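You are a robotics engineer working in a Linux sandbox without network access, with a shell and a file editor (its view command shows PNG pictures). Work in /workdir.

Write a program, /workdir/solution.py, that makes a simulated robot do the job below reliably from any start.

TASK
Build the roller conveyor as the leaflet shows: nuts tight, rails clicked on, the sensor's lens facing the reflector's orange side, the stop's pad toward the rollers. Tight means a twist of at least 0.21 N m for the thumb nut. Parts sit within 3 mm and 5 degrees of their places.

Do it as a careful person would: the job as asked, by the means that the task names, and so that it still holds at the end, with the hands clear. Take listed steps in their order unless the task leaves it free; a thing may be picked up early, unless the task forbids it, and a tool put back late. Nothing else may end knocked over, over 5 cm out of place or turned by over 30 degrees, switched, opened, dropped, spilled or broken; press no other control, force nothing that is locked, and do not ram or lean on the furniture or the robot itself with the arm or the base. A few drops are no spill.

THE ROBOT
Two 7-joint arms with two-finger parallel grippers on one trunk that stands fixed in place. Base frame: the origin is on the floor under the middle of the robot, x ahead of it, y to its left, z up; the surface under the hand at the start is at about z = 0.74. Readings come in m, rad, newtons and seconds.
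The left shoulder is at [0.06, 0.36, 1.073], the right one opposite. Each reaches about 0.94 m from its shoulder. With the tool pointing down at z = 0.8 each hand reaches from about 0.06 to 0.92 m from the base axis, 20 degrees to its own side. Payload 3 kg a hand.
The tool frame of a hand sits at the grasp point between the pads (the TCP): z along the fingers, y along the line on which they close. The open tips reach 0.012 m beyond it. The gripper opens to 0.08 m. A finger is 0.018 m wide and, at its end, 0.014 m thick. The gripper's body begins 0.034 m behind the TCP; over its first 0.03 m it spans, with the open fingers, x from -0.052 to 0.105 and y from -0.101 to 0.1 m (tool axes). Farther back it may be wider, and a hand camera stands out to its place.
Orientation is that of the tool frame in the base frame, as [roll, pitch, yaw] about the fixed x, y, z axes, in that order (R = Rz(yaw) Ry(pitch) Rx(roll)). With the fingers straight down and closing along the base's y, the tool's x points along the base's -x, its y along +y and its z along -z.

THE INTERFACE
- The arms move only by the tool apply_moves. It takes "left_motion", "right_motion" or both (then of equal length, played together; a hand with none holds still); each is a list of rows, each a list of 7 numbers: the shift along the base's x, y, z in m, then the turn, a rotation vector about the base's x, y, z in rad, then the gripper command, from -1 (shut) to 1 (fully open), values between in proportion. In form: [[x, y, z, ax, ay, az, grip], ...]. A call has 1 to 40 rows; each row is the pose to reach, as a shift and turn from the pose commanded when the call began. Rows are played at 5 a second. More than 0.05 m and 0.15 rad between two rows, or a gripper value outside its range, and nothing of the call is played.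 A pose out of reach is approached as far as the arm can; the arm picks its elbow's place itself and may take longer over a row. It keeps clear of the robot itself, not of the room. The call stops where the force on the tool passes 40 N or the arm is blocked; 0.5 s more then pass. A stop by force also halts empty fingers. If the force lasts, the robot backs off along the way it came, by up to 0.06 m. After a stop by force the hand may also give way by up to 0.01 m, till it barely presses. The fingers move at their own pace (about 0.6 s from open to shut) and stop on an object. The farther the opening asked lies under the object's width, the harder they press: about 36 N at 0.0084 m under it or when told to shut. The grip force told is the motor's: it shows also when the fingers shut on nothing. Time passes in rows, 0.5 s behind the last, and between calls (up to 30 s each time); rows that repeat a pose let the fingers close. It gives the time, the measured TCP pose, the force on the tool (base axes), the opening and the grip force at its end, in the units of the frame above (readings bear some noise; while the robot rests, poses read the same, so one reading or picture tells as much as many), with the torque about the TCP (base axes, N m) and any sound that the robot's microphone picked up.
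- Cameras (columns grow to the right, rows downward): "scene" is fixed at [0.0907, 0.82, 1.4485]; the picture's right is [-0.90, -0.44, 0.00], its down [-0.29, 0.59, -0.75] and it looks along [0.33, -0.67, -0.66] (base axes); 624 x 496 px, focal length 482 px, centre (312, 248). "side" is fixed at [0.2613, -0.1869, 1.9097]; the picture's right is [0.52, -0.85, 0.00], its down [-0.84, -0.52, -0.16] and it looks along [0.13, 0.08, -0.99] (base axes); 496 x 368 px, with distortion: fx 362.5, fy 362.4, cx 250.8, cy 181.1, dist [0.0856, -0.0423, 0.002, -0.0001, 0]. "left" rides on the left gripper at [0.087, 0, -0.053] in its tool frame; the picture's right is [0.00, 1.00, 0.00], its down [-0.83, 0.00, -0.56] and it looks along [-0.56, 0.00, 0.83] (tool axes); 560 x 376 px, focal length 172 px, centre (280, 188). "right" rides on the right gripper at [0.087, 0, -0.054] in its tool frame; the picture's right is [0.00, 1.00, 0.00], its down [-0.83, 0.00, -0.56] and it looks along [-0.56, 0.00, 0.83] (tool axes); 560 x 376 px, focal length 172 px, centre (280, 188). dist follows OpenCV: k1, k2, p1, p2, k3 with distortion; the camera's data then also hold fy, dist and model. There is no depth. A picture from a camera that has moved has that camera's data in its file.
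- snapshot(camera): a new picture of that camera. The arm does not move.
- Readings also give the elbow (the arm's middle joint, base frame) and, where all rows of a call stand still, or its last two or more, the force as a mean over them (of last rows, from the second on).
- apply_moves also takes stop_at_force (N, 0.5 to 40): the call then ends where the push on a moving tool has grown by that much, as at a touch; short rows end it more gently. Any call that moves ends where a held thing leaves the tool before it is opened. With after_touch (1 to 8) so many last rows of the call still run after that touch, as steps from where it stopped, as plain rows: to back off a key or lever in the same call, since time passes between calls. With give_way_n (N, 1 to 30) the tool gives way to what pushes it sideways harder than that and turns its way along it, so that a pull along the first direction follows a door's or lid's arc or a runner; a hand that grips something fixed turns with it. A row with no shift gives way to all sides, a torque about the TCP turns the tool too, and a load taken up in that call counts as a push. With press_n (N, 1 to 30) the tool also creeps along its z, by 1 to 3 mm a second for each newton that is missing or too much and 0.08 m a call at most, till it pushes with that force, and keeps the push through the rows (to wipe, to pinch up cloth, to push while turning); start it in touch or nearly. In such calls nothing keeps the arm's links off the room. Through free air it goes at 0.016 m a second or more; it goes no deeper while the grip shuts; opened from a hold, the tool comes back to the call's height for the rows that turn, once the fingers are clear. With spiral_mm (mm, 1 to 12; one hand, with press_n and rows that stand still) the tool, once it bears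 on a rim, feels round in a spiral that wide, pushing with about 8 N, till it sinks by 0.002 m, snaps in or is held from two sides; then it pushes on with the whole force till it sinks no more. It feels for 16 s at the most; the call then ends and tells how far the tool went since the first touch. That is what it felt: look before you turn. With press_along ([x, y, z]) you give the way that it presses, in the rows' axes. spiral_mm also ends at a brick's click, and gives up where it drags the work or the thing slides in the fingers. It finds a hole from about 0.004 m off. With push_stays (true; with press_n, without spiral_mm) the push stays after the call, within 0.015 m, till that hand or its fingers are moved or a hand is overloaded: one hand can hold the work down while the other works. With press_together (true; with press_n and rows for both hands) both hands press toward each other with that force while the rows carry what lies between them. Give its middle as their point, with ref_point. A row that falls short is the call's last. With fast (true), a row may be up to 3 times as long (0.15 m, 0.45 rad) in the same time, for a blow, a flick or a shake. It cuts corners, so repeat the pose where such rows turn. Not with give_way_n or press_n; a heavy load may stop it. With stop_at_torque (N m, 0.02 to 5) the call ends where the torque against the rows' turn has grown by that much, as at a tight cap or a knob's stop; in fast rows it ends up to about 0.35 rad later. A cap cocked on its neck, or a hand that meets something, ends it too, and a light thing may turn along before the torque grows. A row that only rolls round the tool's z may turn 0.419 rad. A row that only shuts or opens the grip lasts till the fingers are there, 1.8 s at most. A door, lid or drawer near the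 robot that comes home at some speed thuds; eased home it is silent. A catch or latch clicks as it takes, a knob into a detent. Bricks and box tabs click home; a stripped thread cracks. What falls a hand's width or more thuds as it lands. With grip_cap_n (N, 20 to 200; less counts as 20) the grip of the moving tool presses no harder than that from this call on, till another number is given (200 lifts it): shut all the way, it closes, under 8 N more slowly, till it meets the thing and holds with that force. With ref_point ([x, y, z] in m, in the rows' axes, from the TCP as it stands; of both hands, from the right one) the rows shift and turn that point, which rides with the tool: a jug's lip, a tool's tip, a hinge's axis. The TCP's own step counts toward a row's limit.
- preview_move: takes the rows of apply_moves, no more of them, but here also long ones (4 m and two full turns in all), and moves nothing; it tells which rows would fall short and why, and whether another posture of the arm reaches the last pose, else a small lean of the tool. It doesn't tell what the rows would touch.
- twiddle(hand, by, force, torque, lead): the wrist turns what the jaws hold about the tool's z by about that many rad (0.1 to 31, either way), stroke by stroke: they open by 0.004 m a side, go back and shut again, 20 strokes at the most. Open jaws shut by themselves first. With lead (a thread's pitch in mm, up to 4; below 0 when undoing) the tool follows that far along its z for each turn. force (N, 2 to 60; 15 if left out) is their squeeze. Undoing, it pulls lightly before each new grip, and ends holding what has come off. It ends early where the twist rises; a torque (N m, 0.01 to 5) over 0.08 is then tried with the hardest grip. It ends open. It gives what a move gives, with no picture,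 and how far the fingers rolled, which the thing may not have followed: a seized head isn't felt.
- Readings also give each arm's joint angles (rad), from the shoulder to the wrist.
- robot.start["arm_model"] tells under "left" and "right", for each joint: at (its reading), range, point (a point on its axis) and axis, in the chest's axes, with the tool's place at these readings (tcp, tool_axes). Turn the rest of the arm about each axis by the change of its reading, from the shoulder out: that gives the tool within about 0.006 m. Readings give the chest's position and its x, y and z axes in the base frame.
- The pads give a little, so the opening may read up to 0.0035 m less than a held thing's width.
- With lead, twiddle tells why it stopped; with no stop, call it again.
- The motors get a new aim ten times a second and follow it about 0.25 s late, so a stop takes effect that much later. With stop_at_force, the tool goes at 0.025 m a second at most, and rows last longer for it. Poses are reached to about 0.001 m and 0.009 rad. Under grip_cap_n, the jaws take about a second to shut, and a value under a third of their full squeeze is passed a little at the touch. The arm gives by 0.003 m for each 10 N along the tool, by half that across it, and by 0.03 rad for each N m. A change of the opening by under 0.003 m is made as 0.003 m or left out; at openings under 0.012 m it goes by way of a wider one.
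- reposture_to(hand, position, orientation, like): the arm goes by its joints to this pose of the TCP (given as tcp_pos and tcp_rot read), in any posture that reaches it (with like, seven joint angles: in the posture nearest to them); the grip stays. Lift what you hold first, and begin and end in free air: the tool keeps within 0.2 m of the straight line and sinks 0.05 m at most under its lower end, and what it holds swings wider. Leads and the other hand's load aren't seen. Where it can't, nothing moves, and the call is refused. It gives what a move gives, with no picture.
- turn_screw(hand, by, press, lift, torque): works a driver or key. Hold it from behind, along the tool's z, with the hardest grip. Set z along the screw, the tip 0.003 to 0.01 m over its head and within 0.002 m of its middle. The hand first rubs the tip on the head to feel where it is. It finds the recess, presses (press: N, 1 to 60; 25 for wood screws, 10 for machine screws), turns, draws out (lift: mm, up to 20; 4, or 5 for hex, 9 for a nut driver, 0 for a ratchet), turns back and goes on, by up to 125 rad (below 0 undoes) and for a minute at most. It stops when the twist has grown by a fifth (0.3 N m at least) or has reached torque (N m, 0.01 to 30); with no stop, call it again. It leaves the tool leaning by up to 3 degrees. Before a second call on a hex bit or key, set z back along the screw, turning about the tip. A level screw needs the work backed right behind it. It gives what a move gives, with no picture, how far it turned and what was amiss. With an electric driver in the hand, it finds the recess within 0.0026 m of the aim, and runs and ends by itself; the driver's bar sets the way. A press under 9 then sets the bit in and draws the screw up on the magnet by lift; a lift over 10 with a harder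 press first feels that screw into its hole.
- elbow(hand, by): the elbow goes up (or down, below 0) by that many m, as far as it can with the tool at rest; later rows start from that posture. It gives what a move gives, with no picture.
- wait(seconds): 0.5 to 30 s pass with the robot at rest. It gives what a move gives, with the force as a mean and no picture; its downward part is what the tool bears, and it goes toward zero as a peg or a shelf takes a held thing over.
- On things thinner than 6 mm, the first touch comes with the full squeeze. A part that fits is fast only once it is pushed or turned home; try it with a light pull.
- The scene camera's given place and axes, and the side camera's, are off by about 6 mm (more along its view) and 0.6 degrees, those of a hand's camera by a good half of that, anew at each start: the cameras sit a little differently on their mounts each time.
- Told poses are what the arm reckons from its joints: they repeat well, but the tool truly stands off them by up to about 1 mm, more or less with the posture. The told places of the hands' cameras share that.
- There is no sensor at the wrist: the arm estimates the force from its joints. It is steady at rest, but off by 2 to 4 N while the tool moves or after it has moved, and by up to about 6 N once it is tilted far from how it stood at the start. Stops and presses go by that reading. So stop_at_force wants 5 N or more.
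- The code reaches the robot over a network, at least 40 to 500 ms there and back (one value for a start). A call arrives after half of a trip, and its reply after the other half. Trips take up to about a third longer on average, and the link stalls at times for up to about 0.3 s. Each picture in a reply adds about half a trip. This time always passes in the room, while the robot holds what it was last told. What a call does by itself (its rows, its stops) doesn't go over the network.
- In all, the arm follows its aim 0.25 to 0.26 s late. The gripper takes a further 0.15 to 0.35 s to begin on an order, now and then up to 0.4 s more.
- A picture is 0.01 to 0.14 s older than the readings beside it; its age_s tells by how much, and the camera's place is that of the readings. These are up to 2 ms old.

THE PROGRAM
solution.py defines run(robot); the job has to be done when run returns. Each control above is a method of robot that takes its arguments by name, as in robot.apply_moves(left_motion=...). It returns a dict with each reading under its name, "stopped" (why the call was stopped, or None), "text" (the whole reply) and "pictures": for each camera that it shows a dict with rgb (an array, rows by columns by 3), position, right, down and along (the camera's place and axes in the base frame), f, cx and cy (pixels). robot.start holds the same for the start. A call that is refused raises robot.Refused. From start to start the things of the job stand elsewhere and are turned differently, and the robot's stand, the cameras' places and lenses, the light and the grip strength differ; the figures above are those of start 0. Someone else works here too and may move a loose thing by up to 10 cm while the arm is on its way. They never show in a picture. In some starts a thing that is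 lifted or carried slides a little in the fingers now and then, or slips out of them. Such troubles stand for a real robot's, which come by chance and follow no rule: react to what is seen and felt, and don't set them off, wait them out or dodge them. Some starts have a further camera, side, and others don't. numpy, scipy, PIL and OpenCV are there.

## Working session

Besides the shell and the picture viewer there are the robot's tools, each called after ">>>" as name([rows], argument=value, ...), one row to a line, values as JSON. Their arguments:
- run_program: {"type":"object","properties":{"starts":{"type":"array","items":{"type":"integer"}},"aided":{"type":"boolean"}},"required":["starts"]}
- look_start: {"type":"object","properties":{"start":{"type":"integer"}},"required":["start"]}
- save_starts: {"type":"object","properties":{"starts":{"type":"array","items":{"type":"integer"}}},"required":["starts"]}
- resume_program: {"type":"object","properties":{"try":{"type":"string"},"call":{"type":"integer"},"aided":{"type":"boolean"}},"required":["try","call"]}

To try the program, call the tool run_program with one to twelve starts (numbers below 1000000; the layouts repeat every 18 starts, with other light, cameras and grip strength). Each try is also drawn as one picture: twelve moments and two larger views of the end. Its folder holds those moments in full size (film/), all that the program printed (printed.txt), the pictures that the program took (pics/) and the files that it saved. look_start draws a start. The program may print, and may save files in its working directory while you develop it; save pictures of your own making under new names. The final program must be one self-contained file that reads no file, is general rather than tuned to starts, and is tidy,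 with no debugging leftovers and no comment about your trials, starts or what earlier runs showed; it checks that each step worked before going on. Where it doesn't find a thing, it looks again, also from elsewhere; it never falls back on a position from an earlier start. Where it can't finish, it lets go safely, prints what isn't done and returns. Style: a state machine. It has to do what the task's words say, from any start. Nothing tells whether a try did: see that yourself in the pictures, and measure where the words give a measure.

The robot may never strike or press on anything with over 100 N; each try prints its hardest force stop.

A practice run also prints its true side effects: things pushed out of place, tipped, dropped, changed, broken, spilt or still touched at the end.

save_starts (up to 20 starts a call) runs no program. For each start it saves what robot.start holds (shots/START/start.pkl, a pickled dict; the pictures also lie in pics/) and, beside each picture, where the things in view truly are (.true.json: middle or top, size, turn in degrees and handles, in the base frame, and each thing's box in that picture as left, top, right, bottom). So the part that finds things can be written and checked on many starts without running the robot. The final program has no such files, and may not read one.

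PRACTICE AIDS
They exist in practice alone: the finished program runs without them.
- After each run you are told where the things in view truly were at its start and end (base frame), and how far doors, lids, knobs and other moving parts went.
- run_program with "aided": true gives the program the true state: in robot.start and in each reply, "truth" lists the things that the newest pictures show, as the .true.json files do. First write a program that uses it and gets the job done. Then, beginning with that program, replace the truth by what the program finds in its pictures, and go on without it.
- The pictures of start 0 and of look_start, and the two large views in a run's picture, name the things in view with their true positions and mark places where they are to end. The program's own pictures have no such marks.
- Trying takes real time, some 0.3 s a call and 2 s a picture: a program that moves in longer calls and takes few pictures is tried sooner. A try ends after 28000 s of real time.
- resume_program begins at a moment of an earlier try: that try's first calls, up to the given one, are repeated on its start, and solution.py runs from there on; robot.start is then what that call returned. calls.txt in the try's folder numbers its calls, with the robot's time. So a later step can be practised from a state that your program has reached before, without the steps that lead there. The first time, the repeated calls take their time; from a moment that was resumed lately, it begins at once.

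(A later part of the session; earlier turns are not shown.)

```bash
cd /workdir && cat src/40_view.py src/45_plate.py src/50_fit.py
```

```text
# ---------------------------------------------------------------- pictures

def told_camera(picture):
    pose = shift(*np.multiply(picture["position"], 1000))
    pose[:3, :3] = np.transpose([picture["right"], picture["down"], picture["along"]])
    return pose


class View:
    """One picture of a hand camera, placed in the bench frame."""

    def __init__(self, picture, tool, opening, bench, mount):
        self.rgb = np.asarray(picture["rgb"], np.uint8)
        self.focal = picture["f"]
        self.centre = np.array([picture["cx"], picture["cy"]]) - 0.5
        self.told, self.told_tool, self.opening = told_camera(picture), tool, round(opening)
        self.place(bench, mount)

    def place(self, bench, mount):
        """bench: the bench frame as the arm reckons it; mount: the camera against its told pose."""
        self.pose = inv(bench) @ self.told @ mount
        self.tool = inv(bench) @ self.told_tool
        self.eye = place_of(self.pose)
        self.open = np.zeros(self.rgb.shape[:2], np.float32)
        self.open[2:-2, 2:-2] = 1
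        own = Boxes.join([fingers(self.opening).grown(0.5), Block(20, 101, (-60, -33)).boxes]).moved(self.tool)
        for corners in own.corners():
            cv2.fillConvexPoly(self.open, cv2.convexHull(self.project(corners).round().astype(np.int32)), 0)
        self.open = cv2.erode(self.open, np.ones((3, 3)))

    def depth(self, points):
        return (points - self.eye) @ self.pose[:3, 2]

    def project(self, points):
        local = (points - self.eye) @ self.pose[:3, :3]
        return self.centre + self.focal * local[..., :2] / np.maximum(local[..., 2:], 1.0)

    def rays(self, pixels):
        local = (pixels - self.centre) / self.focal
        return unit(local @ self.pose[:3, :2].T + self.pose[:3, 2])

    def on_level(self, pixels, z):
        rays = self.rays(pixels)
        return self.eye + rays * (z - self.eye[2]) / rays[..., 2:]

    def shows(self, points):
        return (sample(self.open, self.project(points)) > 0.9) & (self.depth(points) > 15)

    def grey(self):
        return self.rgb.astype(np.float32).mean(2)

    def white(self):
        """What a grey as bright as the table top looks like; it takes out exposure and colour cast."""
        spots = level_grid(*TABLE_TOP, TABLE, 8).reshape(-1, 3)
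        colours = sample(self.rgb, self.project(spots[self.shows(spots) & (norm(spots - self.eye) < 450)])) + 2.0
        redness, blueness = np.log(colours[:, ::2] / colours[:, 1:2]).T
        brown = (abs(redness - 0.24) < 0.15) & (abs(blueness + 0.3) < 0.18) & (redness - blueness > 0.33)
        return np.float32((np.median(colours[brown], 0) if brown.sum() > 20 else (125, 100, 75)) * TABLE_TO_GREY)

    def colours(self):
        """For each colour of the kit, how well each pixel matches it, from 0 to 1."""
        logs = np.log((cv2.GaussianBlur(self.rgb.astype(np.float32), (0, 0), 0.7) + 2) / self.white)
        light, red, blue = logs.max(2), logs[..., 0] - logs[..., 1], logs[..., 2] - logs[..., 1]
        tint = np.hypot(red, blue)
        white = ramp(light, -0.55, -0.3) * ramp(tint, 0.28, 0.18)
        specks = cv2.blur(cv2.morphologyEx(np.exp(logs[..., 1]), cv2.MORPH_BLACKHAT, np.ones((7, 7))), (9, 9))
        return {
            "blue": ramp(blue - red, 0.3, 0.7),
            "yellow": ramp(blue, -0.6, -0.95) * ramp(red, 0.55, 0.42),
            "red": ramp(red, 0.42, 0.62) * ramp(blue, -0.65, -0.4),
            "orange": ramp(red, 0.38, 0.52) * ramp(blue, -0.4, -0.65),
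            "black": ramp(light, -0.35, -0.6) * ramp(tint, 0.36, 0.2),
            "dark": ramp(light, -0.3, -0.6),
            "white": white,
            "plain": white * ramp(specks, 0.07, 0.025),
            "table": ramp(np.hypot(red - 0.22, blue + 0.26), 0.2, 0.1),
            "gleam": ramp(tint, 0.36, 0.22) * ramp(light, -0.9, -0.6),
            "metal": ramp(tint, 0.7, 0.5) * ramp(light, -0.9, -0.5),
        }

    def slopes(self):
        """The picture's slopes to the right and downward, in brightness and in two stressed tints."""
        mix = np.float32([[1 / 3, 1 / 3, 1 / 3], [1.5, -1.5, 0], [0.75, 0.75, -1.5]])
        image = cv2.GaussianBlur(cv2.transform(self.rgb / self.white, mix), (0, 0), 0.6)
        return [cv2.Sobel(image, cv2.CV_32F, 1 - k, k) / 8 for k in (0, 1)]

    def sharpness(self, pixels, across):
        """How clearly the picture changes at these pixels in the given direction alone."""
        right, down = (sample(slope, pixels) for slope in self.slopes)
        x, y = across[..., :1], across[..., 1:]
        return np.maximum(norm(right * x + down * y) - 1.3 * norm(right * y - down * x), 0)


def ramp(values, none, full):
    return np.clip((values - none) / (full - none), 0, 1)


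def sample(image, pixels):
    """The image's values at these pixels; zero outside it."""
    maps = np.clip(pixels, -9, 9999).astype(np.float32).reshape(len(pixels), -1, 2) if len(pixels) else None
    shape = pixels.shape[:-1] + image.shape[2:]
    return np.zeros(shape) if maps is None else cv2.remap(image, maps, None, cv2.INTER_LINEAR).reshape(shape)


# ---------------------------------------------------------------- the plate's hole grid

def dark_dots(view, grid, farthest):
    """The middles of small dark spots on a plane that is given as a grid of points 1 mm apart."""
    image = cv2.GaussianBlur(sample(view.grey, view.project(grid)), (0, 0), 0.7)
    filled = cv2.morphologyEx(image, cv2.MORPH_CLOSE, cv2.getStructuringElement(cv2.MORPH_ELLIPSE, (9, 9)))
    depth = cv2.GaussianBlur((filled - image) / (filled + 8), (0, 0), 1.4)
    usable = cv2.erode(np.uint8(view.shows(grid) & (norm(grid - view.eye) < farthest)), np.ones((11, 11)),
                       borderValue=0)
    i, j = np.nonzero((depth == ndimage.maximum_filter(depth, 9)) & (depth > 0.05) & (usable > 0))
    points = grid[i, j]
    for di, dj in ((1, 0), (0, 1)):
        before, after = depth[i - di, j - dj], depth[i + di, j + dj]
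        part = 0.5 * (before - after) / (before + after - 2 * depth[i, j] - 1e-9)
        points = points + part[:, None] * (grid[di, dj] - grid[0, 0])
    return points


def grid_members(points):
    """The points that have neighbours one pitch away at right angles, and four times the grid's angle."""
    pairs = cKDTree(points).query_pairs(PITCH * 1.13, output_type="ndarray")
    pairs = pairs[norm(points[pairs[:, 0]] - points[pairs[:, 1]]) > PITCH * 0.88]
    steps = points[pairs[:, 0]] - points[pairs[:, 1]]
    votes = np.zeros(len(points), complex)
    for ends in pairs.T:
        np.add.at(votes, ends, np.exp(4j * np.arctan2(steps[:, 1], steps[:, 0])))
    return points[abs(votes) > 2.5], votes[abs(votes) > 2.5]


def locate_plate(views):
    """The plate's rough pose, as the place of its size that holds the most grid holes; or None."""
    grid = level_grid((200, -550), (1000, 550), 0, 1.0)
    found = [grid_members(dark_dots(view, grid, 480)) for view in views]
    points, votes = (np.concatenate(column) for column in zip(*found))
    if len(points) < 80:
        return None
    likely = np.linspace(-np.pi, np.pi, 180)
    yaw = likely[np.exp(20 * np.cos(np.angle(votes) - likely[:, None])).sum(1).argmax()] / 4
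    points = points[np.cos(np.angle(votes) - 4 * yaw) > 0.95]
    frame = flat(*np.median(points, 0), yaw)
    grid = apply(frame, level_grid((-400, -500), (400, 500), 0, 1.0))
    tally = sum(view.shows(grid) & (norm(grid - view.eye) < 480) for view in views) * -0.25 / PITCH ** 2
    local = apply(inv(frame), points)
    tally += np.histogram2d(local[:, 0], local[:, 1], tally.shape, ((-400, 400), (-500, 500)))[0]
    size = np.int32(PLATE_HOLES[::-1] * PITCH)
    merit = 2 * cv2.boxFilter(tally, -1, size, normalize=False) - cv2.boxFilter(tally, -1, size + 50, normalize=False)
    return flat(*grid[np.unravel_index(merit.argmax(), merit.shape)], yaw) if merit.max() > 30 else None


def number_holes(view):
    """Pixels of the plate's holes and their places on the grid, right up to whole pitches; or None."""
    points = dark_dots(view, level_grid((-150, -235), (150, 235), 0, 1.0), 330)
    members = grid_members(points)[0][:, :2]
    if len(members) < 40:
        return None
    phases = np.exp(2j * np.pi * members / PITCH)
    agreement = ((norm(members[:, None] - members) < 40) @ phases * phases.conj()).real.sum(1)
    seed = members[(agreement - norm(members) / 20).argmax()]
    mapping = np.array([[1, 0, -seed[0]], [0, 1, -seed[1]], [0, 0, PITCH]])
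    for radius, slack in ((30, 0.25), (50, 0.12), (80, 0.12), (130, 0.1), (200, 0.1), (500, 0.08), (500, 0.07)):
        places = cv2.perspectiveTransform(points[None, :, :2], mapping)[0]
        good = (norm(points[:, :2] - seed) < radius) & (norm(places - places.round()) < slack)
        mapping = cv2.findHomography(points[good, :2], places[good].round())[0] if good.sum() > 8 else None
        if mapping is None:
            return None
    return view.project(points[good]), np.c_[places[good].round() * PITCH, np.zeros(good.sum())]


def calibrate(views, bench):
    """The bench frame and the camera's mount that fit the holes in all these views; or None."""
    found = [(view, *holes) for view in views if (holes := number_holes(view)) and len(holes[0]) > 50]
    if len(found) < 4:
        return None
    # Each view tells where its camera stands up to whole pitches; one mount offset suits them all.
    offsets = np.array(list(itertools.product(np.arange(-14, 14.1, 0.7), np.arange(-14, 14.1, 0.7), range(-22, 23))))
    shifts = []
    for view, pixels, places in found:
        lens = np.array([[view.focal, 0, view.centre[0]], [0, view.focal, view.centre[1]], [0, 0, 1]])
        _, spin, place = cv2.solvePnP(places, pixels, lens, None)
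        eye = place_of(inv(shift(*place.ravel()) @ turn(spin)))
        shifts.append(apply(view.pose, offsets) - eye)
    shifts = np.array(shifts)
    phases = np.exp(2j * np.pi * shifts[..., :2] / PITCH).mean(0)
    best = (abs(phases).sum(1) - shifts[..., 2].var(0) / 12 - (norm(offsets) / 80) ** 2).argmax()
    origin = np.angle(phases[best]) / (2 * np.pi) * PITCH
    for (_, _, places), moved in zip(found, shifts[:, best]):
        places[:, :2] += np.round((moved[:2] - origin) / PITCH) * PITCH
    # The plate's middle is where its outline takes in the most holes and the fewest places without one.
    holes = np.concatenate([places for _, _, places in found])
    lattice = level_grid((-16 * PITCH, -22 * PITCH), (16 * PITCH, 22 * PITCH), 0, PITCH).reshape(-1, 3)
    watched = sum(view.shows(lattice) & (norm(lattice - view.eye) < 280) for view, _, _ in found)
    middles = (np.array(list(itertools.product(range(-5, 6), repeat=2))) + (PLATE_HOLES - 1) % 2 / 2) * PITCH
    inside = (abs(np.r_[holes, lattice][:, :2] - middles[:, None]) < PLATE_HOLES * PITCH / 2).all(2)
    merit = inside @ np.r_[np.ones(len(holes)), -0.3 * watched]
    if np.diff(np.sort(merit))[-1] < 4:
        return None
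    middle = np.r_[middles[merit.argmax()], 0]

    def misfit(values):
        errors = [values[9:11] * 2000]
        for view, pixels, places in found:
            camera = inv(bench @ nudged(np.eye(4), values[6:])) @ view.told @ nudged(np.eye(4), values[:6])
            local = apply(inv(camera), places - middle)
            errors.append((view.centre + view.focal * local[:, :2] / local[:, 2:] - pixels).ravel())
        return np.concatenate(errors)

    first = np.r_[offsets[best], 0, 0, 0, origin + middle[:2], shifts[:, best, 2].mean(), 0, 0, 0]
    fitted = least_squares(misfit, first, loss="soft_l1", f_scale=0.3, x_scale="jac")
    if np.median(abs(fitted.fun)) > 0.5:
        return None
    return bench @ nudged(np.eye(4), fitted.x[6:]), nudged(np.eye(4), fitted.x[:6])


# ---------------------------------------------------------------- fitting a shape to pictures

class Outline:
    """The points on a shape's edges that one view shows, and what the picture holds across them."""

    def __init__(self, solids, pose, view, others):
        eye = apply(inv(pose), view.eye)
        edges = [solid.edges(eye) for solid in solids]
        counts = [len(rows) for rows in edges]
        colour = np.repeat([solid.colour for solid in solids], counts)
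        point, along, one, two = np.concatenate(edges).transpose(1, 0, 2)
        facing = np.array([((eye - point) * face).sum(1) > 0 for face in (one, two)])
        placed, outward, own = apply(pose, point), one + two, boxes_of(solids)
        # Edges are judged in groups: either end, either side of the main solid, either side of the rest.
        side = (outward @ np.cross(eye, EX) > 0) + np.where(np.arange(len(point)) < len(edges[0]), 2, 4)
        group = np.where(abs(along[:, 0]) > 0.7, side, point[:, 0] > 0)
        keep = np.flatnonzero(facing.any(0) & view.shows(placed))
        for face, other in ((one, two), (two, one)):
            probe = point[keep] + 0.3 * face[keep] - 0.1 * other[keep]
            keep = keep[~(abs((probe - own.middles[:, None]) @ own.axes) < own.halves[:, None]).all(2).any(0)]
        keep = keep[~own.hide(point[keep] + 0.2 * outward[keep], eye) & ~others.grown(-1).hide(placed[keep], view.eye)]
        self.view, self.points, self.colour = view, placed[keep], colour[keep]
        self.pixels = view.project(self.points)
        along, outward = (view.project(self.points + 0.1 * way[keep] @ pose[:3, :3].T) - self.pixels
                          for way in (along, outward))
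        self.across = unit(along[:, ::-1] * (1, -1))
        self.across *= np.where((self.across * outward).sum(1) < 0, -1, 1)[:, None]
        self.bounding, self.group = ~facing.all(0)[keep], group[keep]
        self.weight = np.where(self.bounding, 1, 0.4) * np.minimum(10 * norm(along), 1.5)
        self.scale = view.focal / view.depth(self.points)
        # The flanks of a shiny drum mirror the ground, so it may look that much slimmer.
        self.flank = np.repeat([solid.flank for solid in solids], counts)[keep] * self.scale * (self.group > 1)

    def evidence(self, offsets):
        """Edge strength at these offsets (pixels) across the outline, and its worth given the colour inside."""
        across = self.across[:, None]
        pixels = self.pixels[:, None] + offsets[..., None] * across
        strength = self.view.sharpness(pixels, across)
        worth = strength / (strength + 0.015)
        for name in set(self.colour) - {"metal"}:
            mine = (self.colour == name) & self.bounding
            if name == "gleam":
                mine &= self.scale.max() < 2
                pace = (across * self.scale[:, None, None])[mine]
                inside, outside = (np.mean([self.view.sharpness(pixels[mine] + k * pace, across[mine]) for k in ks], 0)
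                                   for ks in (np.arange(-13, -2.9, 1.25), np.arange(1, 6.1, 1.25)))
                worth[mine] *= (inside / (inside + outside + 0.005)) ** 2 * 1.5
            else:
                inside, outside = (sample(self.view.colours[name], (pixels + k * across)[mine]) for k in (-2, 2.5))
                worth[mine] *= (0.05 + 0.95 * inside) * (1 - (0.15 if name == "white" else 0.5) * outside)
        return strength, worth

    def matches(self, reach):
        """For each point, the offsets of the picture's edges within reach (mm) and their worth."""
        count = int(min(reach * self.scale.max(), 24)) + 3
        offsets = np.arange(-count, count + 1.0)
        strength, worth = self.evidence(offsets)
        before, here, after = strength[:, :-2], strength[:, 1:-1], strength[:, 2:]
        peak = (here > before) & (here >= after)
        exact = offsets[1:-1] + np.where(peak, 0.5 * (before - after) / (before + after - 2 * here - 1e-9), 0)
        worth = worth[:, 1:-1] * peak * here / (ndimage.maximum_filter1d(here, 7) + 1e-9)
        return np.c_[exact, exact + self.flank[:, None]], np.c_[worth, worth * (self.flank[:, None] > 0) * 0.9]


class HoleMarks:
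    """The holes of a sieve that one view shows; each counts as a level and an upright piece of edge."""

    def __init__(self, sieve, pose, view, others):
        holes = apply(pose, sieve.holes)
        dots = dark_dots(view, apply(pose, sieve.face), 330)
        distance, nearest = cKDTree(holes).query(dots)
        keep = (distance < 4.5) & (unit(view.eye - dots) @ pose[:3, 2] > 0.45)
        keep[keep] = ~others.grown(2).hide(dots[keep] + 6 * unit(view.eye - dots[keep]), view.eye)
        self.view, self.points = view, np.tile(holes[nearest[keep]], (2, 1))
        self.pixels = view.project(self.points)
        self.across = np.repeat(np.eye(2), keep.sum(), 0)
        self.offsets = ((np.tile(view.project(dots[keep]), (2, 1)) - self.pixels) * self.across).sum(1)
        self.weight, self.group = np.ones(len(self.points)), np.full(len(self.points), 6)
        self.scale = view.focal / view.depth(self.points)

    def matches(self, reach):
        return self.offsets[:, None], np.ones((len(self.offsets), 1))


def leverage_of(line, origin):
    """How far each of the points moves across its edge for each unit of a nudge."""
    moves = [np.broadcast_to(way, line.points.shape) for way in np.eye(3)]
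    moves += [np.cross(way, line.points - origin) for way in np.eye(3)]
    return np.transpose([((line.view.project(line.points + 1e-4 * move) - line.pixels) * line.across).sum(1) * 1e4
                         for move in moves])


def outlines(solids, pose, views, others):
    return [line for view in views if len((line := Outline(solids, pose, view, others)).points) > 4]


def hole_marks(solids, pose, views, others):
    others = Boxes.join([others, boxes_of(solids).moved(pose)])
    return [HoleMarks(solid, pose, view, others) for solid in solids if isinstance(solid, Sieve) for view in views]


def fit(solids, pose, views, others, leeway, reaches, pivot=np.eye(4)):
    """The pose near the given one whose edges lie best on those of the views.

    leeway: how far it may plausibly be off along and about the axes of the pivot, a frame on the shape (mm, degrees).
    """
    first = pose @ pivot
    restraint = np.kron(np.eye(2), first[:3, :3].T) / (np.array(leeway) * (1, 1, 1, DEG, DEG, DEG))[:, None]
    restraint = restraint.T @ restraint
    for reach in reaches:
        lines = [(line, leverage_of(line, place_of(pose @ pivot)), *line.matches(2 * reach))
                 for line in outlines(solids, pose, views, others) + hole_marks(solids, pose, views, others)]
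        step = np.zeros(6)
        for blur in reach * np.array([1, 0.8, 0.6, 0.5, 0.4]):
            normal, pull = restraint.copy(), -restraint @ gap_between(first, pose @ pivot)
            for line, leverage, offsets, worth in lines:
                width = np.maximum(blur * line.scale, 0.6)
                trust = worth ** 2 * np.exp(-0.5 * ((offsets - (leverage @ step)[:, None]) / width[:, None]) ** 2)
                total = trust.sum(1) + 1e-9
                weighted = leverage.T * line.weight * total / (total + 0.1) / (2 * width ** 2)
                normal += weighted @ leverage
                pull += weighted @ ((trust * offsets).sum(1) / total)
            step = np.linalg.solve(normal, pull)
        pose = nudged(pose @ pivot, step) @ inv(pivot)
    return pose


def hunt(solids, pose, views, others, leeway, pivot=np.eye(4)):
    """Like fit, but rough and over a wider range: an evolutionary search that is not misled by the nearest edge."""
    lines = outlines(solids, pose, views, others)
    if not lines:
        return pose
    reach, fields = 20, []
    for line in lines:
        offsets, worth = line.matches(2.5 * max(leeway[:3]))
        field = np.zeros((len(offsets), 4 * reach + 1), np.float32)
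        rows, columns = np.nonzero(worth * (abs(offsets) < reach - 2))
        field[rows, np.int32((2 * (offsets[rows, columns] + reach)).round())] = worth[rows, columns]
        fields.append(np.max([np.roll(field, k, 1) * np.exp(-k * k / 7) for k in range(-3, 4)], 0))
    field = np.concatenate(fields)
    leverage = np.float32(np.concatenate([leverage_of(line, place_of(pose @ pivot)) for line in lines]))
    weights = np.float32(np.concatenate([np.eye(6)[line.group] * line.weight[:, None] for line in lines]))
    spread_by = (np.array(leeway) * (1, 1, 1, DEG, DEG, DEG))[:, None] * np.kron(np.eye(2), (pose @ pivot)[:3, :3].T)
    chance, kept = np.random.default_rng(len(field)), np.zeros((1, 6))
    for size in (1.0, 0.4, 1.0, 0.3, 0.6, 0.2, 0.08):
        changes = chance.normal(0, size, (500, 6)) * (chance.random((500, 6)) < 0.5)
        changes = changes[changes.any(1)]
        trials = np.r_[kept, chance.choice(kept, len(changes)) + changes]
        columns = np.clip(np.float32(2 * trials @ spread_by) @ leverage.T + 2 * reach + 0.5, 0, 4 * reach)
        support = field.take(np.int32(columns) + np.arange(0, field.size, field.shape[1])) @ weights + 0.4
        kept = trials[np.argsort(0.02 * (trials ** 2).sum(1) - np.log(support).mean(1))[:30]]
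    return nudged(pose @ pivot, kept[0] @ spread_by) @ inv(pivot)


def edge_support(solids, pose, views, others):
    """The share of the shape's visible edges that the views bear out, lengthwise and crosswise ones alike."""
    borne, total = np.full(7, 0.4), np.full(7, 2.0)
    for line in outlines(solids, pose, views, others) + hole_marks(solids, pose, views, others):
        offsets, worth = line.matches(1)
        slack = np.maximum(0.7 * line.scale, 0.8)[:, None]
        borne += np.bincount(line.group, line.weight * (worth * np.exp(-0.5 * (offsets / slack) ** 2)).max(1), 7)
        total += np.bincount(line.group, line.weight, 7)
    return np.exp(np.average(np.log(borne / total), weights=np.sqrt(total - 1.99)))


def colour_support(solids, pose, views, others):
    """How well the views bear out the least convincing of the shape's colours; a hidden one is left in doubt."""
    own = boxes_of(solids).moved(pose)
    colour = np.repeat([solid.colour for solid in solids], [len(solid.boxes.halves) for solid in solids])
    tally = {name: np.array([12.0, 20.0]) for name in (set(colour) - {"metal"}) or {"metal"}}
    for view in views:
        corners = np.clip(view.project(own.corners().reshape(-1, 3)), 0, view.rgb.shape[1::-1])
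        size = np.ptp(corners, axis=0)
        pixels = corners.min(0) + size * level_grid((0.02, 0.02), (1, 1), 0, 0.04).reshape(-1, 3)[:, :2]
        rays = view.rays(pixels + np.array([[[1.5, 0]], [[-0.75, 1.3]], [[-0.75, -1.3]]]))
        entries = np.array([own.entries(view.eye, bundle) for bundle in rays])
        names, distance = colour[entries.argmin(1)], entries.min(1)
        inner = np.flatnonzero(np.isfinite(distance).all(0) & (names == names[0]).all(0))
        inner = inner[np.ptp(distance[:, inner], axis=0) < 5 * distance[0, inner] / view.focal]
        surface = view.eye + rays[0, inner] * distance[0, inner, None]
        seen = inner[view.shows(surface) & ~others.hide(surface, view.eye)]
        for name in tally:
            values = sample(view.colours[name], pixels[seen][names[0, seen] == name])
            tally[name] += np.array([values.sum(), len(values)]) * min(size.prod() / len(pixels), 6)
    return min(matched / area for matched, area in tally.values())
```

```bash
cd /workdir && cat src/55_find.py; ls dev; cat dev/patch.py dev/build.py dev/rl.py dev/lg.sh
```

```text
# ---------------------------------------------------------------- where things may be

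class Overhead:
    """Several views laid over each other on one level; near and steep views count most."""

    def __init__(self, views, area, z, step, steepness=8):
        self.grid, self.step = np.float32(level_grid(*area, z, step)), step
        self.views, self.pixels, self.weights = views, [], []
        for view in views:
            distance = norm(self.grid - np.float32(view.eye))
            self.pixels.append(np.float32(view.project(self.grid)))
            shown = (sample(view.open, self.pixels[-1]) > 0.9) & (view.eye[2] > z + 15)
            self.weights.append(np.float32(shown * ((view.eye[2] - z) / distance) ** steepness * (250 / distance) ** 2))
        self.cover = sum(self.weights)

    def mean(self, layers):
        return sum(weight * layer for weight, layer in zip(self.weights, layers)) / (self.cover + 0.002)

    def colour(self, *names):
        return self.mean(sample(sum(view.colours[name] for name in names), pixels)
                         for view, pixels in zip(self.views, self.pixels))

    def greys(self):
        return (sample(view.grey, pixels) / view.white.mean() for view, pixels in zip(self.views, self.pixels))

    def streaks(self):
        """As complex numbers: how streaked each place is, and twice the streaks' direction."""
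        slopes = (cv2.Sobel(grey, -1, 0, 1) + 1j * cv2.Sobel(grey, -1, 1, 0) for grey in self.greys())
        return self.mean(-slope ** 2 / (abs(slope) ** 2 + (0.35 * self.step) ** 2) for slope in slopes)

    def dots(self):
        disc = cv2.getStructuringElement(cv2.MORPH_ELLIPSE, (5, 5))
        return self.mean(ramp(cv2.morphologyEx(grey, cv2.MORPH_BLACKHAT, disc), 0.05, 0.3) for grey in self.greys())

    def outside(self, boxes, within=0.0):
        """1 where none of the boxes comes within that height of this level, else 0."""
        mask = np.ones(self.grid.shape[:2], np.float32)
        standing = abs(boxes.middles[:, 2] - self.grid[0, 0, 2]) < boxes.spans()[:, 2] + within
        for corners in (boxes[standing].corners() - self.grid[0, 0]) / self.step:
            cv2.fillConvexPoly(mask, cv2.convexHull(np.int32(corners[:, 1::-1].round())), 0)
        return mask

    def peaks(self, layer_at, pattern, reach, yaws, least, apart):
        """Where and at which yaw a pattern (a function of complex places) suits a layer: (strength, pose) for each."""
        steps = np.arange(-(reach // self.step), reach // self.step + 1) * self.step
        best, turned = np.zeros((2, *self.grid.shape[:2]), np.float32)
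        for yaw in yaws:
            kernel = np.float32(pattern((steps[:, None] + 1j * steps) * np.exp(-1j * yaw)))
            strength = cv2.filter2D(np.float32(layer_at(yaw)), -1, kernel / kernel[kernel > 0].sum(),
                                    borderType=cv2.BORDER_CONSTANT)
            turned[strength > best] = yaw
            best = np.maximum(best, strength)
        tops = np.nonzero((best == ndimage.maximum_filter(best, int(apart / self.step))) & (best > least))
        return [(best[at], flat(*self.grid[at], turned[at])) for at in zip(*tops)]

    def bars(self, layer_at, length, width, turns, least):
        def pattern(places):
            beyond = np.maximum(abs(places.real) - length / 2, abs(places.imag) - width / 2)
            return 1.4 * ramp(beyond, 1, -1) - 0.4 * ramp(beyond, 8, 6)
        return self.peaks(layer_at, pattern, length / 2 + 10, np.arange(turns) * np.pi / turns, least, 18)


def flange_pattern(places):
    from_hole = np.hypot(wrap(places.real, PITCH), wrap(places.imag + PITCH / 2, PITCH))
    return (np.exp(-from_hole ** 2 / 10) - 0.17) * (abs(places.real) < 11.5 * PITCH) * (abs(places.imag) < 2 * PITCH)


def strongest(found, count):
    return [pose for _, pose in sorted(found, key=lambda pair: -pair[0])[:count]]


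def frame_guesses(views, area, taken, heights):
    poses = []
    for z in [TABLE + FLANGE] + [11 + FLANGE] * (max(heights) > 20):
        level = Overhead(views, area, z, 2.0)
        dots = level.dots() * level.outside(taken)
        found = level.peaks(lambda yaw: dots, flange_pattern, 150, np.arange(0, 180, 1.5) * DEG, 0.1, 12)
        poses += strongest(found, 24)
    return [pose @ turn(yaw * EZ) @ shift(0, 28.85, -FLANGE) for pose in poses for yaw in (0, np.pi)]


def bar_guesses(kind, views, area, taken, heights):
    found = []
    for z in heights:
        level = Overhead(views, area, z, 1.5 if kind == "steel roller" else 2.5)
        free = level.outside(taken)
        if kind == "steel roller":
            streaks = level.streaks() * free * (1 - 0.7 * level.colour("table", "blue"))
            found += level.bars(lambda yaw: (streaks * np.exp(-2j * yaw)).real, 76, 17, 24, 0.12)
        else:
            layer = level.colour(SOLIDS[kind][0].colour) * free
            length, width, turns = {"rail": (299, 14, 120), "nut": (24, 24, 1), "rubber roller": (76, 20, 24)}[kind]
            found += level.bars(lambda yaw: layer, length, width, turns, 0.3)
    return strongest(found, len(heights) * (24 if kind == "steel roller" else 5))


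def post_guesses(kind, views, area, taken):
    """Poses that put the post's head where its colour shows in all views at once."""
    head = SOLIDS[kind][0]
    front_colours = {solid.colour for solid in SOLIDS[kind][2:]}
    grids, layers = [], []
    for z in np.arange(TABLE + 9, 70, 10):
        level = Overhead(views, area, z, 3.0, steepness=0)
        own, front = level.colour(head.colour.replace("white", "plain")), level.colour(*front_colours)
        agreed = np.minimum(own + front, np.minimum(3 * own, 1)) ** 4 * (1 + ramp(front, 0, 0.25) * (kind == "reflector"))
        agreed *= level.outside(taken.grown(6)) * ramp(level.cover - np.max(level.weights, 0), 0.2, 1)
        layers.append(cv2.blur(agreed, (4, 4)) - cv2.blur(agreed, (17, 17)) if kind == "reflector"
                      else cv2.GaussianBlur(agreed, (0, 0), 5))
        grids.append(level.grid)
    layers, grids = ndimage.gaussian_filter(np.array(layers), 0.7), np.array(grids)
    tops = (layers == ndimage.maximum_filter(layers, (5, 11, 11))) & (layers > max(0.1, 0.6 * layers.max()))
    return [flat(*place, yaw) @ attitude @ shift(*-head.boxes.middles[0])
            for place in strongest(list(zip(layers[tops], grids[tops])), 6)
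            for attitude in ATTITUDES[kind] for yaw in np.arange(12) * np.pi / 6]


def guesses(kind, views, area, taken, heights):
    if kind == "frame":
        return frame_guesses(views, area, taken, heights)
    if kind in POSTS:
        return post_guesses(kind, views, area, taken)
    return bar_guesses(kind, views, area, taken, heights)


def covered(views, taken, narrowest):
    """The patches of the table top that something other than the taken boxes covers, as points."""
    level = Overhead(views, TABLE_TOP, TABLE, 3.0)
    mask = np.uint8((level.colour("table") < 0.3) & (level.cover > 0.003)) * np.uint8(level.outside(taken, 100))
    for how, size in ((cv2.MORPH_OPEN, narrowest), (cv2.MORPH_CLOSE, 30)):
        mask = cv2.morphologyEx(mask, how, np.ones((size // 3 | 1,) * 2, np.uint8))
    count, labels = cv2.connectedComponents(mask)
    patches = [level.grid[labels == label] for label in range(1, count)]
    return sorted((patch for patch in patches if len(patch) > 350), key=len, reverse=True)


def leaflet_at(x, y, yaw, half_width):
    return Block((-2, 120), half_width, (0, 310)).boxes.moved(flat(x, y, TABLE, yaw) @ turn(LEAFLET_LEAN * EY))


def find_leaflet(views):
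    """The leaning leaflet as an obstacle: the largest covered patch beyond the plate; or None."""
    patches = covered(views, Block((-400, 135), 700, 50).boxes, 45)
    if not patches or np.ptp(patches[0][:, 1]) < 300:
        return None
    x, y = patches[0][:, :2].T
    columns = np.unique(y[abs(y - np.median(y)) < 130])
    slope, offset = theilslopes([x[y == column].min() for column in columns], columns)[:2]
    foot = y[x - offset - slope * y < 25]
    middle = (foot.min() + foot.max()) / 2
    return leaflet_at(offset + slope * middle, middle, -np.arctan(slope), np.ptp(foot) / 2 + 6)


def find_clutter(views, taken):
    """Boxes round whatever else lies on the table."""
    outlines_found = [cv2.minAreaRect(patch[:, :2].copy()) for patch in covered(views, taken, 6)]
    return Boxes.join(Block(size[0] / 2, size[1] / 2, (0, CLUTTER_HEIGHT)).boxes.moved(flat(*middle, TABLE, angle * DEG))
                      for middle, size, angle in outlines_found)
all.sh
build.py
cal.pkl
cal0.pkl
cal0.py
cal1.py
ds.py
ed.py
ex2.py
ex3.py
exlib.py
geo.py
lg.sh
lib.py
m9.py
m9b.py
meas.py
montage.py
mrot.py
patch.py
pf.py
rl.py
rough.py
t1.py
t10.py
t11.py
t12.py
t2.py
t3.py
t4.py
t5.py
t6.py
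t7.py
t8.py
t9.py
t_cal.py
t_cal2.py
t_col.py
t_ortho.py
truths.py


# ================= DEV ONLY =================
import pickle,time,re,traceback,builtins,base64,zlib
np.set_printoptions(precision=1,suppress=True,linewidth=200)
_L=[];_S={'n':0,'pic':0,'truth':None,'b':None,'clock':0,'rec':[],'snaps':{}}
_NAMES={'side frame':'frame','thumb nut':'nut','guide rail':'rail','light sensor':'sensor','end stop':'stop'}
_CENTRE={'frame':(0,-27.5,26),'sensor':(2.5,0,42),'reflector':(0,0,42),'stop':(3,0,35)}
def _log(*a):
    _L.append(' '.join(map(str,a)))
def print(*a):
    _log('PRINT',*a);_S.setdefault('prints',[]).append('#%d '%_S['n']+' '.join(map(str,a))[:110])
def _terr(kind,pose):
    if not _S['truth']: return ''
    b=_S['b'];o=np.round(b.arms[0].bench[:3,3]/10)*10;o[2]=752.7
    c=apply(pose,_CENTRE.get(kind,(0,0,0)))
    T=[(c-(np.multiply(t['centre'],1000)-o),t) for t in _S['truth'] if _NAMES.get(t['name'],t['name'])==kind]
    if not T: return 'notruth'
    e,t=min(T,key=lambda p:norm(p[0]));return 'terr%s yaw%s tilt%s'%(e,t['yaw'],t['tilt'])
def _pt(p): return '%s y%.1f t%.1f'%(p[:3,3],yaw_of(p)/DEG,np.arccos(np.clip(p[2,2],-1,1))/DEG)
def _tt(p): return _pt(p@DOWN)
def _g(a,b): return gap_between(a,b)/(1,1,1,DEG,DEG,DEG)
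def _wrap(cls,name):
    def deco(f):
        o=getattr(cls,name)
        def g(self,*a,**k): return f(o,self,*a,**k)
        g.__name__=name;setattr(cls,name,g)
    return deco
@_wrap(Arm,'call')
def _(o,self,control,**k):
    r=o(self,control,**k);_S['n']+=1;_S['clock']=r.get('clock',_S['clock'])
    if r.get('pictures'): _S['pic']+=1;_S['truth']=r.get('truth');_S['truth']=_S['truth']['things'] if isinstance(_S['truth'],dict) else _S['truth']
    if control=='twiddle': _log('   twiddle',r.get('fingers rolled'),r.get('strokes'),r['stopped'],'T',r[self.hand+'_wrist_torque'])
    elif control=='preview_move':
        if 'fall short' in r['text']: _log('   preview',r['text'][:200])
    elif r.get('stopped') or r.get('heard'): _log('   #%d'%_S['n'],'STOP',str(r.get('stopped'))[:90],'heard',r.get('heard'),'F',r[self.hand+'_ft_force'],_tt(self.pose))
    return r
@_wrap(Arm,'look')
def _(o,self):
    v=o(self);v.n=_S['n'];_S['rec'].append(('view',v.n,self.hand,v.told_tool,v.opening,_S['truth']));return v
@_wrap(Arm,'feel')
def _(o,self,goal,*a,**k):
    r=o(self,goal,*a,**k);_log('   feel #%d left %.1f'%(_S['n'],r),'err',_g(goal,self.pose),'F',self.readings[self.hand+'_ft_force'],'w%.1f'%self.width);return r
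@_wrap(World,'sighting')
def _(o,self,part,views,doubt):
    r=o(self,part,views,doubt);_log('   sight',part.kind,[v.n for v in views],'m%.2f'%r.merit,_pt(r.pose),'d',_g(part.pose,r.pose),_terr(r.kind,r.pose))
    _S['rec'].append(('sight',_S['state'],part.kind,part.pose,[v.n for v in views],doubt,r.pose,r.merit,[(p.kind,p.pose) for p in self.parts if p is not part]));return r
@_wrap(World,'find_missing')
def _(o,self,views,area,heights,*a):
    n=list(self.parts);t=time.process_time();o(self,views,area,heights,*a)
    _S['rec'].append(('find',[v.n for v in views],area,heights,[(p.kind,p.pose) for p in n]))
    for p in self.parts:
        if p not in n: _log('   found',p.kind,'m%.2f'%p.merit,_pt(p.pose),_terr(p.kind,p.pose))
    _log('   missing',{k:self.missing(k) for k in STOCK if self.missing(k)},'%.0fs'%(time.process_time()-t))
@_wrap(Planner,'next_step')
def _(o,self,job):
    t=time.process_time();st=o(self,job)
    if isinstance(st,Move):
        g=grasps_of(st.part.kind)[st.grasp]
        _log('== #%d t%d'%(_S['n'],_S['clock']),job.name,'|',st.part.kind,'fit' if st.job else 'ASIDE',st.arm.hand,_tt(st.part.pose@st.spin@g.tool),st.opening,'->',_tt(st.goal@g.tool),st.release,'cost %.1f'%st.cost,'%.0fs'%(time.process_time()-t))
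    else: _log('== #%d t%d'%(_S['n'],_S['clock']),job.name,'fasten',st.arm.hand,_tt(st.tool),'%.1f'%st.cost)
    return st
def _snapshot(b):
    w=b.world
    return dict(parts=[(p.kind,p.pose.tolist(),float(p.merit)) for p in w.parts],jobs=[(w.parts.index(j.part) if j.part else None,bool(j.fast)) for j in w.jobs],
      leaflet={k:v.tolist() for k,v in w.leaflet.__dict__.items()},clutter={k:v.tolist() for k,v in w.clutter.__dict__.items()},
      arms=[(a.bench.tolist(),a.mount.tolist(),a.told_aim.tolist(),float(a.opening)) for a in b.arms],busy=b.arms.index(b.planner.busy) if b.planner.busy else 0)
def _restore(b,d):
    w=b.world;w.parts=[Part(k,np.array(p),m) for k,p,m in d['parts']]
    for j,(i,f) in zip(w.jobs,d['jobs']): j.part,j.fast=None if i is None else w.parts[i],f
    w.leaflet,w.clutter=(Boxes.join([Boxes(**{k:np.array(v) for k,v in d[n].items()})] if d[n]['halves'] else []) for n in('leaflet','clutter'))
    for a,(be,m,t,op) in zip(b.arms,d['arms']): a.bench,a.mount,a.told_aim,a.opening=np.array(be),np.array(m),np.array(t),op
    b.planner.busy=b.arms[d['busy']];b.ready=True
def _state(name):
    @_wrap(Builder,name)
    def _(o,self):
        _S['b']=self;_S['state']=name
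        if name=='find_plate' and RESUME and not self.ready:
            d=min(RESUME,key=lambda d:abs(d['clock']-self.arms[0].readings['clock']));_restore(self,d);_S['n']=d['n'];return self.choose
        if name=='choose':
            _S['snaps'][_S['n']]=dict(_snapshot(self),n=_S['n'],clock=_S['clock']);_log('.. choose #%d'%_S['n'])
            if len(_S['snaps'])>STEPS or time.time()-_S['t0']>LIMIT: _log('DEV STOP');return None
        if name in('search','search_table','recover','inspect','take_stock','retire'): _log(' >',name,'#%d'%_S['n'])
        h=self.held;r=o(self)
        if name=='grasp': _log('   grip w%.1f'%self.step.arm.width,'g',self.step.arm.readings[self.step.arm.hand+'_finger_force'])
        if name=='align':
            k=self.step.part.kind;a=self.step.arm
            _log('   align #%d'%_S['n'],'held d',_g(h,self.held),'drift',_g(self.step.goal,self.target@self.held),'prior',_terr(k,a.pose@h),'post',_terr(k,inv(self.target@self.held@inv(self.step.goal))@a.pose@self.held).split('yaw')[0])
            _S['rec'].append(('align',k,_S['n'],h,self.held,self.step.goal,self.target,bool(self.step.job),[(p.kind,p.pose) for p in self.world.parts]))
        return r
for _n in 'find_plate calibrate take_stock search search_table choose approach grasp carry align set_down release check screw press inspect recover back_away retire'.split():
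    if hasattr(Builder,_n): _state(_n)
_run=run
def run(robot):
    _S['t0']=time.time()
    try: _run(robot)
    except BaseException: _log(traceback.format_exc());builtins.print(traceback.format_exc()[-600:])
    builtins.print('calls',_S['n'],'pics',_S['pic'],'sim',_S['clock'],'real %.0f cpu %.0f'%(time.time()-_S['t0'],time.process_time()),len(_S.get('prints',[]))-1,'fails',*_S.get('prints',[])[-1:])
    open('log.txt','w').write('\n'.join(_L)+'\n')
    pickle.dump(dict(rec=_S['rec'],snaps=_S['snaps'],cal={a.hand:(a.bench,a.mount) for a in _S['b'].arms}),open('rec.pkl','wb'))
import sys,glob,pickle,argparse
p=argparse.ArgumentParser();p.add_argument('--final',action='store_true');p.add_argument('--steps',type=int,default=999);p.add_argument('--limit',type=int,default=5400);p.add_argument('--resume',nargs='*',default=[]);p.add_argument('--extra')
a=p.parse_args()
s=''.join(open(f).read() for f in sorted(glob.glob('/workdir/src/*.py')))
if not a.final:
    R=[pickle.load(open(f'/workdir/runs/{r.split(":")[0]}/rec.pkl','rb'))['snaps'][int(r.split(':')[1])] for r in a.resume]
    s+=f'\nRESUME={R!r}\nSTEPS={a.steps}\nLIMIT={a.limit}\n'+open('/workdir/dev/patch.py').read()+(open(a.extra).read() if a.extra else '')
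compile(s,'solution.py','exec');open('/workdir/solution.py','w').write(s);print(len(s.split('\n')),'lines')
from lib import *
class Run:
    def __init__(s,name):
        s.dir=glob.glob('/workdir/runs/'+name.replace('_','_start'))[0];s.name=name
        d=pickle.load(open(s.dir+'/rec.pkl','rb'));s.rec,s.cal,s.snaps=d['rec'],d['cal'],d['snaps']
        s.v={r[1]:r for r in s.rec if r[0]=='view'};s.start=int(name.split('_')[1]);s.o=np.array((*PLATES[s.start%18],752.7))
        s.files=dict(zip(s.v,sorted(glob.glob(s.dir+'/pics/*.png'),key=lambda f:int(os.path.basename(f).split('_')[0]))[-len(s.v):]))
    @functools.lru_cache(maxsize=40)
    def view(s,n):
        _,_,h,tool,op,truth=s.v[n]
        v=View(loadpic(s.files[n]),tool,op,*s.cal[h]);v.n=n;v.truth=truth;v.hand=h;return v
    def of(s,tag): return [r[1:] for r in s.rec if r[0]==tag]
    def truth(s,n,kind,near):
        T=[(np.multiply(t['centre'],1000)-s.o,t['yaw'],t['tilt']) for t in s.v[n][5] or [] if NAMES.get(t['name'],t['name'])==kind]
        return min(T,key=lambda t:norm(t[0]-near)) if T else None
    def world(s,n):
        d=s.snaps[max(k for k in s.snaps if k<=n)];w=World();w.parts=[Part(k,np.array(p),m) for k,p,m in d['parts']]
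        for j,(i,f) in zip(w.jobs,d['jobs']): j.part,j.fast=None if i is None else w.parts[i],f
        w.leaflet,w.clutter=(Boxes.join([Boxes(**{k:np.array(v) for k,v in d[n].items()})] if d[n]['halves'] else []) for n in('leaflet','clutter'))
        return w
def runs(*batches): return [Run(os.path.basename(os.path.dirname(f)).replace('_start','_')) for b in batches for f in sorted(glob.glob(f'/workdir/runs/{b}_start*/rec.pkl'))]
def known(parts): return Boxes.join([FIXTURES]+[Part(k,p).boxes for k,p in parts])
CENTRE={'frame':(0,-27.5,26),'sensor':(2.5,0,42),'reflector':(0,0,42),'stop':(3,0,35)}
def gd(a,b): return gap_between(a,b)/(1,1,1,DEG,DEG,DEG)
# usage: lg.sh run_start from to
sed -n "$2,$3p" /workdir/runs/${1%_*}_start${1#*_}/log.txt | grep -v -E "^\.\. choose|force on the tool changed|> recover|missing \{\}" | sed -E 's/ +/ /g; s/\[ /[/g; s/ F \[[^]]*\]//; s/; the commanded.*heard/ heard/; s/; the commanded.*//' | cut -c1-165
```

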